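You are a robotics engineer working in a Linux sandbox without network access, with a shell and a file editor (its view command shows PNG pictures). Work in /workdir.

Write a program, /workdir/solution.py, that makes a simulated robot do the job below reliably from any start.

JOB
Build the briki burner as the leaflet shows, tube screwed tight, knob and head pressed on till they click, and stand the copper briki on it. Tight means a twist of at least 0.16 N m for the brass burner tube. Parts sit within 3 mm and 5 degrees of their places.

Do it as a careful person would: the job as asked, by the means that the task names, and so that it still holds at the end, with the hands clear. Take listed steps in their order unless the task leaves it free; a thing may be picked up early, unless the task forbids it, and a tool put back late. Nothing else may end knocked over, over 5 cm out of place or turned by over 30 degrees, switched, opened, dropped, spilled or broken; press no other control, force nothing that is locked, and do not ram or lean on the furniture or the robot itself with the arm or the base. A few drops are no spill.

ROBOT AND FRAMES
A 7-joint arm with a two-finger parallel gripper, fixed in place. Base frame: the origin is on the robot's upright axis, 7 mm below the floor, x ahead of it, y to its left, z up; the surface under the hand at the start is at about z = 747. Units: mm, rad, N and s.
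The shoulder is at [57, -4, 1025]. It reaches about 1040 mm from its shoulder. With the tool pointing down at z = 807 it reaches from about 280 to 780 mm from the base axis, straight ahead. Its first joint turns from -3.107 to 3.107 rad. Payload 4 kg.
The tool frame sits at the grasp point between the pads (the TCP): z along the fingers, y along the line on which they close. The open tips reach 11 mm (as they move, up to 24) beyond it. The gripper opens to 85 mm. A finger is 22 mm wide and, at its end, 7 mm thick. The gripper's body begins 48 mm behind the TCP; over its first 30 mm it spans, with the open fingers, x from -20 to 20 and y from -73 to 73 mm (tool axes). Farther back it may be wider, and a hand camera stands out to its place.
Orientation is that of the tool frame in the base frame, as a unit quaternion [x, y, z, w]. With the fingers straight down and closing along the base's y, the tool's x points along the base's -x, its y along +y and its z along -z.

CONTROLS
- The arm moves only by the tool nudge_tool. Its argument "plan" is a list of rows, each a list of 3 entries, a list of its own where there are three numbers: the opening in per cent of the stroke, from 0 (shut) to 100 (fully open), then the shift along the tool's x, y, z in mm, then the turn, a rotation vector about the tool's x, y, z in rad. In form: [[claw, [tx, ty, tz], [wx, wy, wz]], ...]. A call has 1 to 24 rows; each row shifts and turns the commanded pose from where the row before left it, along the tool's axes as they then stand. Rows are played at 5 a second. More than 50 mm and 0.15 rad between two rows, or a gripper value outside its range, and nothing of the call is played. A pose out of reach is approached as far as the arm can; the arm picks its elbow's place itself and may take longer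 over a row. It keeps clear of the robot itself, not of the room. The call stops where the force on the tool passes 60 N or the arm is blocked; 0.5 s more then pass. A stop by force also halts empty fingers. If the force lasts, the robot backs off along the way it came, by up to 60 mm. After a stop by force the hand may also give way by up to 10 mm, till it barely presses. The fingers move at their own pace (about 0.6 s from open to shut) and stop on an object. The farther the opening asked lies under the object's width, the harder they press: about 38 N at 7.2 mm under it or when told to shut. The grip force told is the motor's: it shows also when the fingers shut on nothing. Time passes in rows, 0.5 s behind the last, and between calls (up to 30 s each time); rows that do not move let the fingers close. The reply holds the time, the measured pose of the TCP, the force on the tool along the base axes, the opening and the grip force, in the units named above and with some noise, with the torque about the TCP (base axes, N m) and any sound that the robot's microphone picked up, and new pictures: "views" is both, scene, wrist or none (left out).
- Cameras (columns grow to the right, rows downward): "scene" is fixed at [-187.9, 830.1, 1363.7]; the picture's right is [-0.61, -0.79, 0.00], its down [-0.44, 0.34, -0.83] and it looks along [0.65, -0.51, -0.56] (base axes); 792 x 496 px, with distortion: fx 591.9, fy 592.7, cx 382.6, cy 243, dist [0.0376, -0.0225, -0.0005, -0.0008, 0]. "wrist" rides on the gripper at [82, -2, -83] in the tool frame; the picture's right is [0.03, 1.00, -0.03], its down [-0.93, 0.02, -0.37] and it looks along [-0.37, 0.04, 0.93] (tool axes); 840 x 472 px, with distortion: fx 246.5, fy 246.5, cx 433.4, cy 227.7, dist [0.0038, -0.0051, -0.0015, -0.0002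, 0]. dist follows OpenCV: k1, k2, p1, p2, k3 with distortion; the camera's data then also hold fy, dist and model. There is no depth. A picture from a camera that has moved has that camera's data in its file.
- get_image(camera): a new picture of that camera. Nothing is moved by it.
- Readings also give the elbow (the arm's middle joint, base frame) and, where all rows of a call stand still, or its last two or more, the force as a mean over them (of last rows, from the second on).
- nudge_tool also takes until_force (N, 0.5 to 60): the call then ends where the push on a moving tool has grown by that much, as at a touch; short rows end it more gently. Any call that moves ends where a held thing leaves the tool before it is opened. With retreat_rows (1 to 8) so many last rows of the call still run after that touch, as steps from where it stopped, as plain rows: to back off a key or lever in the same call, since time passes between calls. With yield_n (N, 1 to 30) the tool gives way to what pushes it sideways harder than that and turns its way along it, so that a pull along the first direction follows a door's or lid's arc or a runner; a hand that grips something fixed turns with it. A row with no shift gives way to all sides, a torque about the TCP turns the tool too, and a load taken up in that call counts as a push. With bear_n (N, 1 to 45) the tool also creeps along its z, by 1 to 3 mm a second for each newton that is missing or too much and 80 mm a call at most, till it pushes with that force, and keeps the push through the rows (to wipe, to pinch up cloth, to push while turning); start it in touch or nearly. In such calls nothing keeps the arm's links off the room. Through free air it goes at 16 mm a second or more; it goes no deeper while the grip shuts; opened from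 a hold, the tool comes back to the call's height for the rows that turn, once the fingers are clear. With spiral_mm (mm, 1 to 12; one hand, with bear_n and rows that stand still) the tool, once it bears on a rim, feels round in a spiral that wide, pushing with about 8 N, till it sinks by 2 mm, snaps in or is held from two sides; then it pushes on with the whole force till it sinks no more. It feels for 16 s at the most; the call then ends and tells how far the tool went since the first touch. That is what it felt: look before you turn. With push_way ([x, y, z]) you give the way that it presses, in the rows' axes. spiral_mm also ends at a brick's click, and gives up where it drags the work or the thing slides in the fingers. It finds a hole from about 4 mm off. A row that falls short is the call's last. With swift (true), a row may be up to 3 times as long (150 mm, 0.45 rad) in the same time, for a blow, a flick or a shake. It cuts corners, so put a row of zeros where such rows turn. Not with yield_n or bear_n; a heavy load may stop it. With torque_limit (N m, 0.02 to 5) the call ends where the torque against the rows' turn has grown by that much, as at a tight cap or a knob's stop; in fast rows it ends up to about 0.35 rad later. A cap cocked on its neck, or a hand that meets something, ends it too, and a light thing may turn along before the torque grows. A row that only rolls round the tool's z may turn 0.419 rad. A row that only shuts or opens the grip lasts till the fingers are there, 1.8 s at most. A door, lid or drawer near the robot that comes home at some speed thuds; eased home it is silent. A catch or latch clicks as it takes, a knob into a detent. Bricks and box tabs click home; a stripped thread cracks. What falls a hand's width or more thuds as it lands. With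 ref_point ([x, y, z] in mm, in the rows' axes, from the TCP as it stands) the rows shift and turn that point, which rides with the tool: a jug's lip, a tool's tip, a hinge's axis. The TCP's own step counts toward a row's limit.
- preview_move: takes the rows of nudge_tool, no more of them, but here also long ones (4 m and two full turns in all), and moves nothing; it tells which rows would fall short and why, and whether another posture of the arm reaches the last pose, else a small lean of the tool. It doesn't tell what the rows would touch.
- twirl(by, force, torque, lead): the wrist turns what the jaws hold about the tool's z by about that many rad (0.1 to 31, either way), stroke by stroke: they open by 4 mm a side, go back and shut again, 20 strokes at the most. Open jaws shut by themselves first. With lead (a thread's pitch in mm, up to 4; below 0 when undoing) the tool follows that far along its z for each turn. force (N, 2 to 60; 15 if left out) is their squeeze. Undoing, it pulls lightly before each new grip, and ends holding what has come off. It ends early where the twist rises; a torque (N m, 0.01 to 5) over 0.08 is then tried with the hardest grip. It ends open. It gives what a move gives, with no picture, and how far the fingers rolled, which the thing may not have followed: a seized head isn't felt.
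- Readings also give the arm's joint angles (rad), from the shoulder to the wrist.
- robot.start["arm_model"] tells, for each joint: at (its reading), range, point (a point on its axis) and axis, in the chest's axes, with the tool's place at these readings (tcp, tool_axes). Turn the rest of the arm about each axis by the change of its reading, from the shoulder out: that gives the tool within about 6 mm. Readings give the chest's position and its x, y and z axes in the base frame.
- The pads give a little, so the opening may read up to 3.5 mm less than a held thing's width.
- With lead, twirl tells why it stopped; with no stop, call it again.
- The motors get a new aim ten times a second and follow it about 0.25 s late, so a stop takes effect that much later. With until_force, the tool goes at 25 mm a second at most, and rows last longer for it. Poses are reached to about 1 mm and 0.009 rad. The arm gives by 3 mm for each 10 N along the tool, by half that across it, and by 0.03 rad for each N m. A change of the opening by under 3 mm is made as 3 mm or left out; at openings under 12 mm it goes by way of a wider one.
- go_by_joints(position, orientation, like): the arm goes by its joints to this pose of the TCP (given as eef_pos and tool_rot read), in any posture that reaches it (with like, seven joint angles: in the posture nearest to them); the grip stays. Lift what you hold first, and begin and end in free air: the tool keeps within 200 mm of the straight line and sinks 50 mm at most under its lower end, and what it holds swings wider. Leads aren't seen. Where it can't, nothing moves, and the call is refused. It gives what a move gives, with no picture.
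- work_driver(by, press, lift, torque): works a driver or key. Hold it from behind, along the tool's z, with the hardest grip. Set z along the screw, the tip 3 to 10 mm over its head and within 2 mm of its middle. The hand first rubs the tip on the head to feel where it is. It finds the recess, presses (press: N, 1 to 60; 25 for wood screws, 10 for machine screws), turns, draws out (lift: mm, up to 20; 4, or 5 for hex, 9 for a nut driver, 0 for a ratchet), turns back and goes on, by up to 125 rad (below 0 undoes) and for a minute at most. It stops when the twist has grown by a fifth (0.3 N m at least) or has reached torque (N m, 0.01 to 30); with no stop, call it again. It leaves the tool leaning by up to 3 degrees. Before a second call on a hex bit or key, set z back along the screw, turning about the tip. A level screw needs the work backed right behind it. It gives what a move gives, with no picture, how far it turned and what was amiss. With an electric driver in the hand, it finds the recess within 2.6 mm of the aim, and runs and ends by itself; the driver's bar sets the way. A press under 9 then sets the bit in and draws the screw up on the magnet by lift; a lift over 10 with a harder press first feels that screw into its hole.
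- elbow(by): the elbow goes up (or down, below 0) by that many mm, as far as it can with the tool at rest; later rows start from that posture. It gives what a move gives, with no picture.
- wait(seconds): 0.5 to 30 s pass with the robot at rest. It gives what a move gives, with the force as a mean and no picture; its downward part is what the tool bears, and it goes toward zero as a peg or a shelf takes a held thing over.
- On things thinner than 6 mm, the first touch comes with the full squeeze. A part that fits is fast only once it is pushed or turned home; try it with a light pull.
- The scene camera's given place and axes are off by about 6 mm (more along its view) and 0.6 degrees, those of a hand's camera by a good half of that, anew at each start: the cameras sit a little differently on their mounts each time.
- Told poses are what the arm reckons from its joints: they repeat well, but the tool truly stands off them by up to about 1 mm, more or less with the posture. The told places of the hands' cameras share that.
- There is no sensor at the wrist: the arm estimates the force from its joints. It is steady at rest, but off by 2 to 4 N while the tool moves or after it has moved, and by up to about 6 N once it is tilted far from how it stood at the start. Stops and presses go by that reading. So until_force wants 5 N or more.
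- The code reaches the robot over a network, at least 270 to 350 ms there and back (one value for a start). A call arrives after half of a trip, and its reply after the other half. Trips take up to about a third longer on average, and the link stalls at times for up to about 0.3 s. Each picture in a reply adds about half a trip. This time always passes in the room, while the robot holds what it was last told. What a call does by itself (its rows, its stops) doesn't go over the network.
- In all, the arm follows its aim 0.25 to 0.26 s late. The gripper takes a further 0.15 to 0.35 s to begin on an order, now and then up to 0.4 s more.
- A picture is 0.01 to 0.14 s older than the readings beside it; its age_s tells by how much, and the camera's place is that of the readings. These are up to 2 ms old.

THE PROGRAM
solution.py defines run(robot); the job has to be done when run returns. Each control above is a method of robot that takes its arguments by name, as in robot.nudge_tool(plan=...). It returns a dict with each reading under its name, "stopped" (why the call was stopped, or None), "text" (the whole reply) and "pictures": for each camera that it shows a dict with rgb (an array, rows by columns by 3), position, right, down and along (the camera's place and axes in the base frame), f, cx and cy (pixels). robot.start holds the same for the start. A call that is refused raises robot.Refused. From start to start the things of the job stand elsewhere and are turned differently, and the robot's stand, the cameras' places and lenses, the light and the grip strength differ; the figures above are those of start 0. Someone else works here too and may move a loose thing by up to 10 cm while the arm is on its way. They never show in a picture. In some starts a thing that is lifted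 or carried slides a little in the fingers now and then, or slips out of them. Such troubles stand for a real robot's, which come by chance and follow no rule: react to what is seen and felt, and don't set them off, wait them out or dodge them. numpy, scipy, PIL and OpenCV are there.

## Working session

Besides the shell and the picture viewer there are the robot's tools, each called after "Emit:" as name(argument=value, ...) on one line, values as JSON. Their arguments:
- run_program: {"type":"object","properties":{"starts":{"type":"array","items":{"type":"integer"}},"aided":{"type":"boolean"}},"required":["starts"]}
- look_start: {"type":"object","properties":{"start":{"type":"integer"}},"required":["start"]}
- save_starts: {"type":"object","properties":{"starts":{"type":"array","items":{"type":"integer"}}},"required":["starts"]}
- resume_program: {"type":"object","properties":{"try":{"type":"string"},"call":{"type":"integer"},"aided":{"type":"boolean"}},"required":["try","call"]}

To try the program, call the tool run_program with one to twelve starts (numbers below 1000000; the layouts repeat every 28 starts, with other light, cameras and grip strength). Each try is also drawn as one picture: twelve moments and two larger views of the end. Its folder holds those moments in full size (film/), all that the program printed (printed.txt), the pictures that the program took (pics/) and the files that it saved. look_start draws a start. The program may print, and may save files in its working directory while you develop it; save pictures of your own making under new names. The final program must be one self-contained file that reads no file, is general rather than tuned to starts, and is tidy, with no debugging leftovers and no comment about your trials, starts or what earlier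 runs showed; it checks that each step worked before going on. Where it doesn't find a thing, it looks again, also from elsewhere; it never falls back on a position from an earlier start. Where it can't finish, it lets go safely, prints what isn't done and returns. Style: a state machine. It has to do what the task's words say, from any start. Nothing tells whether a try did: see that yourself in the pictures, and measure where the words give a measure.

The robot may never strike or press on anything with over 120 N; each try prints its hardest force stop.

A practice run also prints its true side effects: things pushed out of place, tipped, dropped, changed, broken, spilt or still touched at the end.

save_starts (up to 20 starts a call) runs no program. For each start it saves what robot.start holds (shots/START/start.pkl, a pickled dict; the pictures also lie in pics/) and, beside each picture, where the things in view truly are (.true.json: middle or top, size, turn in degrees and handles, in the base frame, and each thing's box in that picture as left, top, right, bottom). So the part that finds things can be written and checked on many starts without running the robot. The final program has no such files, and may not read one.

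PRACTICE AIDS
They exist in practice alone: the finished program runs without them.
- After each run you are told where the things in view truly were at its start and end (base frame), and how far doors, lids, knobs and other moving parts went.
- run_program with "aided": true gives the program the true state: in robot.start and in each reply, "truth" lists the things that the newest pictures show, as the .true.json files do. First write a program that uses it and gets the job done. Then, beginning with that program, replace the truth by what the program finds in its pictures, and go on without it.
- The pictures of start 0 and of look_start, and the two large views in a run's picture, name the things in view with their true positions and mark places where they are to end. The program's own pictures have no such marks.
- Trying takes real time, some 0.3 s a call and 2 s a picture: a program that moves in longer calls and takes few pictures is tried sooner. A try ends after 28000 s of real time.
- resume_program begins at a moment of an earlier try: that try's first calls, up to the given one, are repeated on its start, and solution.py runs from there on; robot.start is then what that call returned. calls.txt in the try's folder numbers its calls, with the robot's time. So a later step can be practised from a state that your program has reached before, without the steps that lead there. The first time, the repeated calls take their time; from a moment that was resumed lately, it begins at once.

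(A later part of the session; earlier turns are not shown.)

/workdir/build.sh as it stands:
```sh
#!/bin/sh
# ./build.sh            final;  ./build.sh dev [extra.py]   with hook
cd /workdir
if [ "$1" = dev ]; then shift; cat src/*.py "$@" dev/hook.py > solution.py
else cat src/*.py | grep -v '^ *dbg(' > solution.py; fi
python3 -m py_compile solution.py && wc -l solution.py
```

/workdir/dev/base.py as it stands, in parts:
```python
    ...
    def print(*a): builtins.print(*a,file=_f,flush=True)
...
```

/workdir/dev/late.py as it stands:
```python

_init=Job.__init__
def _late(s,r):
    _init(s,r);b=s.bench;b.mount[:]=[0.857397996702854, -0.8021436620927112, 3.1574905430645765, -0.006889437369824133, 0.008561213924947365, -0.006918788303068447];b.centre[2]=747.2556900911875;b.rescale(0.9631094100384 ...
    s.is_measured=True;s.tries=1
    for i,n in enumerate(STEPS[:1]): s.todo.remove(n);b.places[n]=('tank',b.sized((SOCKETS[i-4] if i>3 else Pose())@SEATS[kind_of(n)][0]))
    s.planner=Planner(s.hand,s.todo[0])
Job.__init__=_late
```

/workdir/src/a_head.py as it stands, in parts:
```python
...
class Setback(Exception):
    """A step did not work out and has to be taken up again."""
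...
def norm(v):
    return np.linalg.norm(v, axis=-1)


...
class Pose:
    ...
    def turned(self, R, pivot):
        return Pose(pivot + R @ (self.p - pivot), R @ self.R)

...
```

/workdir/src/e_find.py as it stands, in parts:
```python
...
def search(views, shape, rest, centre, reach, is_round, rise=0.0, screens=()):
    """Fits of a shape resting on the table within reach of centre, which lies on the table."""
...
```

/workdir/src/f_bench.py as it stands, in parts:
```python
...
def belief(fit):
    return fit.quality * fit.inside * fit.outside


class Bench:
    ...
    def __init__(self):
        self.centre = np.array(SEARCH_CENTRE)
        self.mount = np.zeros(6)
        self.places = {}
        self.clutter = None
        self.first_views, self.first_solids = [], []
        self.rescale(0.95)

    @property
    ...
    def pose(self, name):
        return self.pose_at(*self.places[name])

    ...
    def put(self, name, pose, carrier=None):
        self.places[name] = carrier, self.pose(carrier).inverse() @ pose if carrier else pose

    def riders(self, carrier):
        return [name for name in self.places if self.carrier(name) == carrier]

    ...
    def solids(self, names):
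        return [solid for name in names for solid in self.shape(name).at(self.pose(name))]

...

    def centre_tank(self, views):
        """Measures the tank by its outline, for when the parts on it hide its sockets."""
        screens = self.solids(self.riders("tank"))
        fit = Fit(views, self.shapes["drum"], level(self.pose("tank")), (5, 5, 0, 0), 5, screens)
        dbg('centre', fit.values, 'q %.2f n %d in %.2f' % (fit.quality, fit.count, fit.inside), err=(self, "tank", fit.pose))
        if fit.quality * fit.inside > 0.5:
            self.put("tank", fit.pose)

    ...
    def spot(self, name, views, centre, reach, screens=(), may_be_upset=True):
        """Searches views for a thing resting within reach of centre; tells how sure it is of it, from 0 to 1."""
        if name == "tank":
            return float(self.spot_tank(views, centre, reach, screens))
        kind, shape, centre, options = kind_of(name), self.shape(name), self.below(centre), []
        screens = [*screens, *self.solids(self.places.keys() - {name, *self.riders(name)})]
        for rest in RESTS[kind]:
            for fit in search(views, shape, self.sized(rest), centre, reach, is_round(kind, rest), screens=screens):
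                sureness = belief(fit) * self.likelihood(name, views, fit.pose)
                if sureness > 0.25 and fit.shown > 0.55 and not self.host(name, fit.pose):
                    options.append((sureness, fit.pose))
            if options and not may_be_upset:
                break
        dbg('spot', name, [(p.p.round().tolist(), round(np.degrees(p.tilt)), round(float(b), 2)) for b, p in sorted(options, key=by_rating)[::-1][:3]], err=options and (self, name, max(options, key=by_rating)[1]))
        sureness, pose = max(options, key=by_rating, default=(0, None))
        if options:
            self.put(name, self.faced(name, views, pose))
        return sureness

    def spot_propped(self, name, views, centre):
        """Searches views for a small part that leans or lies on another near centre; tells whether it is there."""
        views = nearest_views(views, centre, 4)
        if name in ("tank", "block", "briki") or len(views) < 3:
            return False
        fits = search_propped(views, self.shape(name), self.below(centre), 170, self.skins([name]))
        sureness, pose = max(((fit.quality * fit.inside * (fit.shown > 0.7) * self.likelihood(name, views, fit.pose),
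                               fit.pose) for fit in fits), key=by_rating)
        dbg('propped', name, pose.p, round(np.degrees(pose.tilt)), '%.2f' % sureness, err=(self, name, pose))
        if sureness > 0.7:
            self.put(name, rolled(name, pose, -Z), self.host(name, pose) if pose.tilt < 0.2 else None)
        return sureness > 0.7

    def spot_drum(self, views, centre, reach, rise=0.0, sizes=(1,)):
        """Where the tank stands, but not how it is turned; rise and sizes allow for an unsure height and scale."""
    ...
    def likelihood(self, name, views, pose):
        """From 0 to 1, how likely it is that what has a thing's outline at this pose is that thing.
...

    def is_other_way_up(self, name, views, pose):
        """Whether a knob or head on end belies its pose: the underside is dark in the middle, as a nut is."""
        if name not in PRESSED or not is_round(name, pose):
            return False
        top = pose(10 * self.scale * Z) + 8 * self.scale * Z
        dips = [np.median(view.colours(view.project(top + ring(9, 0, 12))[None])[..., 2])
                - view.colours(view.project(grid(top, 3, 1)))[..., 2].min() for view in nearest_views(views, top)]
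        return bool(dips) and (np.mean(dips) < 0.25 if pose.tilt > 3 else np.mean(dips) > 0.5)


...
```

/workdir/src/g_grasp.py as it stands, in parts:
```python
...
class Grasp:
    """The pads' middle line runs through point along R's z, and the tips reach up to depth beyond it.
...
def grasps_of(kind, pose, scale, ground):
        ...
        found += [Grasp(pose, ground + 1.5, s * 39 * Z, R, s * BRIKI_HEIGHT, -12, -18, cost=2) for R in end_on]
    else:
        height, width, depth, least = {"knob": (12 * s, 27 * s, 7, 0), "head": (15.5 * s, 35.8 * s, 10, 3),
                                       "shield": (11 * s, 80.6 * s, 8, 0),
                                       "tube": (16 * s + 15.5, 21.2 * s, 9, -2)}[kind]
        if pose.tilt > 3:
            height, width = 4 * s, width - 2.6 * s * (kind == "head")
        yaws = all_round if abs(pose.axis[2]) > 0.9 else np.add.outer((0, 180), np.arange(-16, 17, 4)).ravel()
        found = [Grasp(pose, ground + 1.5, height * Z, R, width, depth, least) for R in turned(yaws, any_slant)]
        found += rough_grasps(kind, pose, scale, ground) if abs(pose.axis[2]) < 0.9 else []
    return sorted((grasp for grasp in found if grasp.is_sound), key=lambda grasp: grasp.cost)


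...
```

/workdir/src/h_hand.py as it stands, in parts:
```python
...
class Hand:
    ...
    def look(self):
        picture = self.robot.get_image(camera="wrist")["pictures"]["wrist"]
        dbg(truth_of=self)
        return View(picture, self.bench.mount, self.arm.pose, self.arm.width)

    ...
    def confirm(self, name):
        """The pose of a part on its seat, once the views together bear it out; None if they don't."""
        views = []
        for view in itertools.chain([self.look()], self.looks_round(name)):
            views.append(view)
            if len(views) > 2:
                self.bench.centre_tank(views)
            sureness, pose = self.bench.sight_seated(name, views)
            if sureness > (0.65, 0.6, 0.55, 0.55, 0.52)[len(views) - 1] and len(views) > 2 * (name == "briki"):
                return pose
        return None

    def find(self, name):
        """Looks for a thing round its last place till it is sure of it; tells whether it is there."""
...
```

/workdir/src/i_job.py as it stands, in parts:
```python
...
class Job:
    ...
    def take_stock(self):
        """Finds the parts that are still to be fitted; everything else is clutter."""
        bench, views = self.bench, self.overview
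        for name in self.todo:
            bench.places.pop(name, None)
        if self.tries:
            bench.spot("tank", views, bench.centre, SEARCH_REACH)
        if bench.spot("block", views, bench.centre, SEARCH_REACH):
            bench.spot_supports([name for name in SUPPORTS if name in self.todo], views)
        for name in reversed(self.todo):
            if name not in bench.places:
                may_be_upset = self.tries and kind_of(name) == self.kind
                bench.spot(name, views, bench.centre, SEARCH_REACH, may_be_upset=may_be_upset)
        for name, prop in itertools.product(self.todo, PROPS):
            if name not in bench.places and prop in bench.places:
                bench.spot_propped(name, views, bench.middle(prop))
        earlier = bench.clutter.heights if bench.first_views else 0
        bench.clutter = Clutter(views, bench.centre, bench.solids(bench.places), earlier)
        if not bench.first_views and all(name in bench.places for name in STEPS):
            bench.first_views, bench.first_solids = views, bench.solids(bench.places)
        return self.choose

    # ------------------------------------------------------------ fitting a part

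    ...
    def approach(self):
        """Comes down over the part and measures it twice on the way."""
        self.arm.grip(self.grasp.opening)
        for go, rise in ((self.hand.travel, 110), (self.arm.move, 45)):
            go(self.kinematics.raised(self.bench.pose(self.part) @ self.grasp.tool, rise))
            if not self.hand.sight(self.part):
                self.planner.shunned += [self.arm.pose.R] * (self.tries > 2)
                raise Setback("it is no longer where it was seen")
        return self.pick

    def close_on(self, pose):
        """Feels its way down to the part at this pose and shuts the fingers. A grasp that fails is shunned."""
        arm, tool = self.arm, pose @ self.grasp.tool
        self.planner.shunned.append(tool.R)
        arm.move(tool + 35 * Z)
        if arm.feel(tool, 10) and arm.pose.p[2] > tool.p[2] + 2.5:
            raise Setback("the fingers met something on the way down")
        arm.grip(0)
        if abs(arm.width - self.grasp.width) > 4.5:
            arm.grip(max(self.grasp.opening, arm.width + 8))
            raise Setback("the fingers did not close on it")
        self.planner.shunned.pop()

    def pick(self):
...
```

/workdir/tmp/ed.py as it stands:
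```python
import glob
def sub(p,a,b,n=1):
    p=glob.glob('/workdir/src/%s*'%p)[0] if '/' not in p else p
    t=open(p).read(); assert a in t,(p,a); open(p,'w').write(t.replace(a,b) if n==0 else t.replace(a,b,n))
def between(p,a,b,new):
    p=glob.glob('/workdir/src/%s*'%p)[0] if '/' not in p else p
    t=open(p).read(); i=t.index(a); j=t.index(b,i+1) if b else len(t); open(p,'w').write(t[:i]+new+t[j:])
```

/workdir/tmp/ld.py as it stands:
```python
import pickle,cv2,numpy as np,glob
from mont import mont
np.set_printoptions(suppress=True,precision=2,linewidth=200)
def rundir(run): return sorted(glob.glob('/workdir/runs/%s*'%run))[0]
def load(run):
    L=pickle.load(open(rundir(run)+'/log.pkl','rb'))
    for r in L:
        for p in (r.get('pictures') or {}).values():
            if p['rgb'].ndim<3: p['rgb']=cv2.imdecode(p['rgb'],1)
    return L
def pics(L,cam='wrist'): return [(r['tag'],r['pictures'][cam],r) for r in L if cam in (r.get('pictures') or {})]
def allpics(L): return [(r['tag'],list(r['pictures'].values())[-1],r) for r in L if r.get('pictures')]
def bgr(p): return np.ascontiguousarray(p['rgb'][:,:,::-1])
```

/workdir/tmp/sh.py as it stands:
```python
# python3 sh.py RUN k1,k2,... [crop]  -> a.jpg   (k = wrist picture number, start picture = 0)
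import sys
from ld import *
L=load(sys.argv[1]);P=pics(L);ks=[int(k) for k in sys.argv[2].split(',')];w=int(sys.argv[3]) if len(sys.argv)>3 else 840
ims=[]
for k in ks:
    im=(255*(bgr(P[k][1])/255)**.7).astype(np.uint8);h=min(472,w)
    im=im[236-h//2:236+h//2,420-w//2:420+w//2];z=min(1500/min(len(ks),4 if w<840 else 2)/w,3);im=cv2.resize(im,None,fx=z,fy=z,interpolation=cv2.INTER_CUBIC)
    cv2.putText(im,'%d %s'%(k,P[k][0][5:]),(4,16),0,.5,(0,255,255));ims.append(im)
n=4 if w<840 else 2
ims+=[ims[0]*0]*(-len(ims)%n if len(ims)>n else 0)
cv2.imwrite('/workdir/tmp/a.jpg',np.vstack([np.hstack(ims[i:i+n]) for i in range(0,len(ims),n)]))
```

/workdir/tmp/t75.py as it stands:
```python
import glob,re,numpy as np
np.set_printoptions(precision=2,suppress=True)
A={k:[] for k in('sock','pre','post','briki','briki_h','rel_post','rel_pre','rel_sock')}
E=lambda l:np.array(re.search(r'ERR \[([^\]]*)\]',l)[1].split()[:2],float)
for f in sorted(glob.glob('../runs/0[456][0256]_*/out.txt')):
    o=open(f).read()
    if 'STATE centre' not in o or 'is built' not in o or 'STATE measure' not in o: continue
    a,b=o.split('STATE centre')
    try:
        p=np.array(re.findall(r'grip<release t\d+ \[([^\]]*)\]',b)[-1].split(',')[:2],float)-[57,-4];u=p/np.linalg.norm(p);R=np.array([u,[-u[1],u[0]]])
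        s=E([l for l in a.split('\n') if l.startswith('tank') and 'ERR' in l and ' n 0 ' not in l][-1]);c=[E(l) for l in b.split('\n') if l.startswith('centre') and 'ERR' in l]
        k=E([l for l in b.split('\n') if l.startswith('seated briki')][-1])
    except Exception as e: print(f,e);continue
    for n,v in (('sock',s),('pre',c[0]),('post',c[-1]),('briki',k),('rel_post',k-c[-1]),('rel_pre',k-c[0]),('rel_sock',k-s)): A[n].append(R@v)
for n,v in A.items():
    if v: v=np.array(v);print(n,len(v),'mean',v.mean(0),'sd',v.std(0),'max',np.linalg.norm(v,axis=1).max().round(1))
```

```bash
cd /workdir/tmp; sed -i 's/grip<release t\\d+ /grip<release +t\\d+ /' t75.py; python3 t75.py | tail -8; python3 sh.py 060_start179 40,48,58,66,70,83,88,92 380
```

```text
sock 43 mean [-0.18  0.16] sd [0.48 0.7 ] max 2.2
pre 43 mean [-0.07  0.11] sd [0.55 0.63] max 1.8
post 43 mean [-0.41  0.18] sd [0.57 0.62] max 1.9
briki 43 mean [0.07 0.07] sd [0.5  0.64] max 1.9
rel_post 43 mean [ 0.48 -0.11] sd [0.65 0.52] max 1.8
rel_pre 43 mean [ 0.13 -0.05] sd [0.6  0.48] max 1.7
rel_sock 43 mean [ 0.25 -0.09] sd [0.58 0.47] max 1.5
```

View /workdir/tmp/a.jpg

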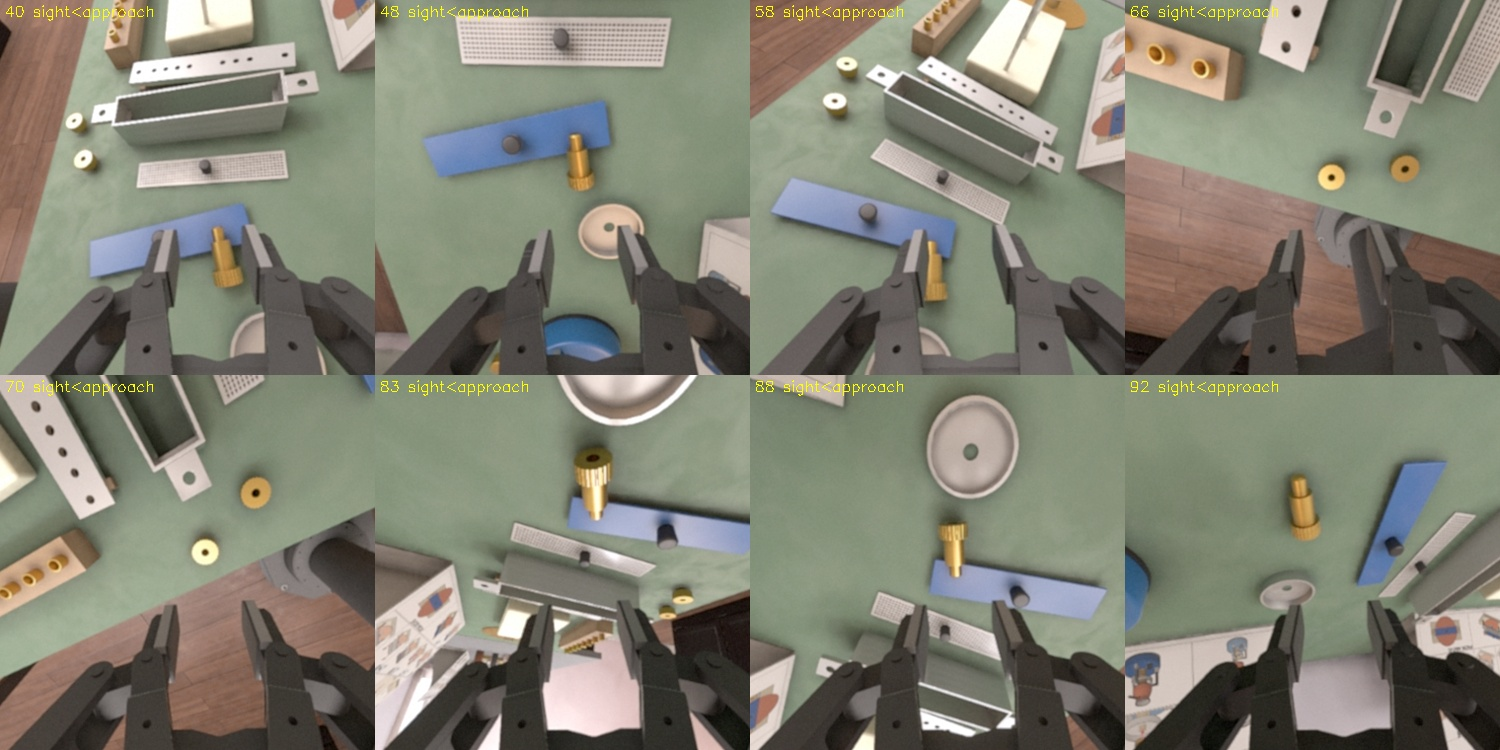

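```bash
cd /workdir/tmp; python3 - <<'E'
import glob,re,collections
C=collections.defaultdict(list)
for f in sorted(glob.glob('../runs/0[456]*/out.txt')):
    for part in open(f).read().split('STATE choose ')[1:]:
        if part.startswith('tube'):
            m=re.search(r'grasp (\w+) [\d.]+ ([\d.]+)',part)
            w=re.search(r'grip<close_on<pick.* w ([\d.]+)',part)
            if m and w: C[m[1],round(float(m[2]),1)].append('X' if 'did not close' in part else 's' if 'slipped' in part else '.')
for k in sorted(C): print(k,''.join(C[k]))
E
cat > e33.py <<'E'
from ed import *
sub('f_','''        self.first_views, self.first_solids = [], []
''','''        self.first_views, self.first_solids = [], []
        self.doubted = []
''')
sub('f_','''                sureness = belief(fit) * self.likelihood(name, views, fit.pose)
''','''                trust = 0.6 if self.is_doubted(name, fit.pose) else 1
                sureness = trust * belief(fit) * self.likelihood(name, views, fit.pose)
''')
sub('f_','''    def is_other_way_up(self''','''    def doubt(self, name):
        """Notes that a closer look or the fingers did not bear out a thing's pose."""
        self.doubted.append((name, self.pose(name)))

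    def is_doubted(self, name, pose):
        return any(name == other and norm(pose.p - there.p) < 8 and pose.axis @ there.axis > 0.99
                   for other, there in self.doubted)

    def is_other_way_up(self''')
sub('i_','''                self.planner.shunned += [self.arm.pose.R] * (self.tries > 2)
''','''                self.planner.shunned += [self.arm.pose.R] * (self.tries > 2)
                self.bench.doubt(self.part)
''')
sub('i_','''            raise Setback("the fingers did not close on it")''','''            self.bench.doubt(self.part)
            raise Setback("the fingers did not close on it")''')
sub('f_','''    def centre_tank(self, views):
        """Measures the tank by its outline, for when the parts on it hide its sockets."""''','''    def centre_tank(self, views, play=0.0):
        """Measures the tank by its outline, for when parts hide its sockets. A shift under play counts as none."""''')
sub('f_','''        if fit.quality * fit.inside > 0.5:
            self.put("tank", fit.pose)''','''        if fit.quality * fit.inside > 0.5 and norm(fit.values) > play:
            self.put("tank", fit.pose)''')
sub('h_','''self.bench.centre_tank(views)''','''self.bench.centre_tank(views, play=1.3)''')
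E
python3 e33.py; grep -h "^centre" ../runs/0{52,56,60}*/out.txt | python3 -c "
import sys,re,numpy as np
v=np.array([np.hypot(*map(float,re.search(r'\[([^\]]*)\]',l)[1].split()[:2])) for l in sys.stdin]);print(len(v),np.sort(v)[-12:])"
```

```text
('beds', 1.6) .
('beds', 1.7) ...ss...
('beds', 2.0) ..
('beds', 2.4) XX
('beds', 2.5) X
('beds', 3.1) .X
('seats', 0.0) .........................X.
('stands', 0.7) .
('stands', 0.8) .
('stands', 0.9) ....s
('stands', 1.1) .
('stands', 1.2) .s....s...s.........
85 [0.71589105 0.77794601 0.8        0.82097503 0.8228001  0.82298238
 0.82969874 0.85158675 0.88566359 0.90824006 0.91438504 0.95273291]
```

```bash
cd /workdir/tmp; cat > e34.py <<'E'
from ed import *
sub('f_','''                trust = 0.6 if self.is_doubted(name, fit.pose) else 1
                sureness = trust * belief(fit) * self.likelihood(name, views, fit.pose)
''','''                sureness = belief(fit) * self.likelihood(name, views, fit.pose)
''')
sub('f_','''                    options.append((sureness, fit.pose))
''','''                    options.append((sureness * (0.6 if self.is_doubted(name, fit.pose) else 1), fit.pose))
''')
sub('h_','''                break
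        return sureness > 0
''','''                break
        return sureness > 0.25
''')
sub('i_','''            bench.first_views, bench.first_solids = views, bench.solids(bench.places)
''','''            bench.first_views, bench.first_solids = views, bench.solids(bench.places)
        if self.tries and self.part in bench.riders(None):
            self.hand.find(self.part)
''')
sub('i_','''"""Finds the parts that are still to be fitted; everything else is clutter."""''','''"""Finds the parts that are still to be fitted; everything else is clutter. A lost one gets a closer look."""''')
sub('g_','''        found = [Grasp(pose, ground + 1.5, height * Z, R, width, depth, least) for R in turned(yaws, any_slant)]
''','''        slants = any_slant[abs(any_slant) < 125] if kind == "tube" else any_slant  # beyond, the pads meet its knurl
        found = [Grasp(pose, ground + 1.5, height * Z, R, width, depth, least) for R in turned(yaws, slants)]
''')
E
python3 e34.py; cd ..; grep -n "slipped" -B3 runs/060_start179/out.txt | cut -c1-140; awk '$2>150 && $2<200' runs/060_start179/calls.txt | tr '\n' ';'; cd tmp; python3 mklate.py 060_start179 1; cd ..; ./build.sh dev dev/late.py
```

```text
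119-  #64 go<move<travel  t194 [481.6, 311.5, 919.3] F [1.5, 1.1, -0.3] w 0.0 q3 -0.06
120-      | heard: thud
121-      | stopped in row 4: the held thing left the tool; the commanded pose is now the measured one
122:PRINT tube: it slipped out of the fingers
61 150.4 s nudge_tool;62 151.7 s nudge_tool;63 153.1 s nudge_tool;64 154.3 s nudge_tool;65 155.6 s nudge_tool;66 157.0 s nudge_tool;67 158.3 s nudge_tool;68 160.2 s nudge_tool;69 160.6 s get_image;70 163.7 s nudge_tool;71 169.7 s go_by_joints;72 170.1 s get_image;73 172.0 s nudge_tool;74 172.3 s get_image;75 173.8 s nudge_tool;76 177.1 s nudge_tool;77 178.8 s nudge_tool;78 180.6 s nudge_tool;79 183.3 s nudge_tool;80 186.6 s go_by_joints;81 189.8 s go_by_joints;82 192.8 s go_by_joints;83 194.4 s nudge_tool;84 195.7 s nudge_tool;85 197.6 s nudge_tool;2248 solution.py
```

Emit:
resume_program(try="060_start179", call=85, aided=true)

```text
start 179: the program ran to its end; ended at 817 s after 228 calls; force stops 0; side effects: none; picture: runs/061_start179/film.png
truly, at the start (base frame, mm): blue burner tank middle [643.0, 294.0, 768.0], turned -53.0 degrees; steel wind shield middle [524.0, 490.0, 741.0], turned -157.0 degrees; black pot support middle [622.0, 28.0, 785.0], turned -77.0 degrees; black pot support middle [661.0, 37.0, 785.0], turned -77.0 degrees; black pot support middle [700.0, 46.0, 785.0], turned -77.0 degrees; copper briki middle [793.0, 89.0, 784.0], turned 132.0 degrees; black valve knob middle [549.0, 234.0, 742.0], turned 22.0 degrees; brass burner tube middle [837.0, 218.0, 745.0], turned 134.0 degrees; brass burner head middle [574.0, 181.0, 742.0], turned -44.0 degrees; brass thumb nut middle [202.0, 510.0, 742.0], turned -49.0 degrees; blue trough lid middle [376.0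, 498.0, 748.0], turned 49.0 degrees; brass thumb nut middle [133.0, 544.0, 742.0], turned -88.0 degrees; batter sieve middle [353.0, 602.0, 743.0], turned 39.0 degrees; batter trough middle [299.0, 652.0, 758.0], turned 39.0 degrees
truly, at the end (base frame, mm): blue burner tank middle [643.0, 293.0, 768.0], turned -61.0 degrees; steel wind shield middle [643.0, 294.0, 842.0], turned -134.0 degrees; black pot support middle [678.0, 313.0, 822.0], turned 29.0 degrees; black pot support middle [643.0, 254.0, 822.0], turned -91.0 degrees; black pot support middle [609.0, 314.0, 822.0], turned 149.0 degrees; copper briki middle [642.0, 253.0, 919.0], turned -91.0 degrees; black valve knob middle [602.0, 270.0, 790.0], turned -25.0 degrees; brass burner tube middle [643.0, 293.0, 821.0], turned 57.0 degrees; brass burner head middle [643.0, 293.0, 847.0], turned -46.0 degrees
```

```bash
cd /workdir; cat build.sh; ./build.sh; awk 'length>120' solution.py; wc solution.py; grep -n "dbg" solution.py | head
```

```text
#!/bin/sh
# ./build.sh            final;  ./build.sh dev [extra.py]   with hook
cd /workdir
if [ "$1" = dev ]; then shift; cat src/*.py "$@" dev/hook.py > solution.py
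else cat src/*.py | grep -v '^ *dbg(' > solution.py; fi
python3 -m py_compile solution.py && wc -l solution.py
2157 solution.py
  2157  12364 103272 solution.py
```

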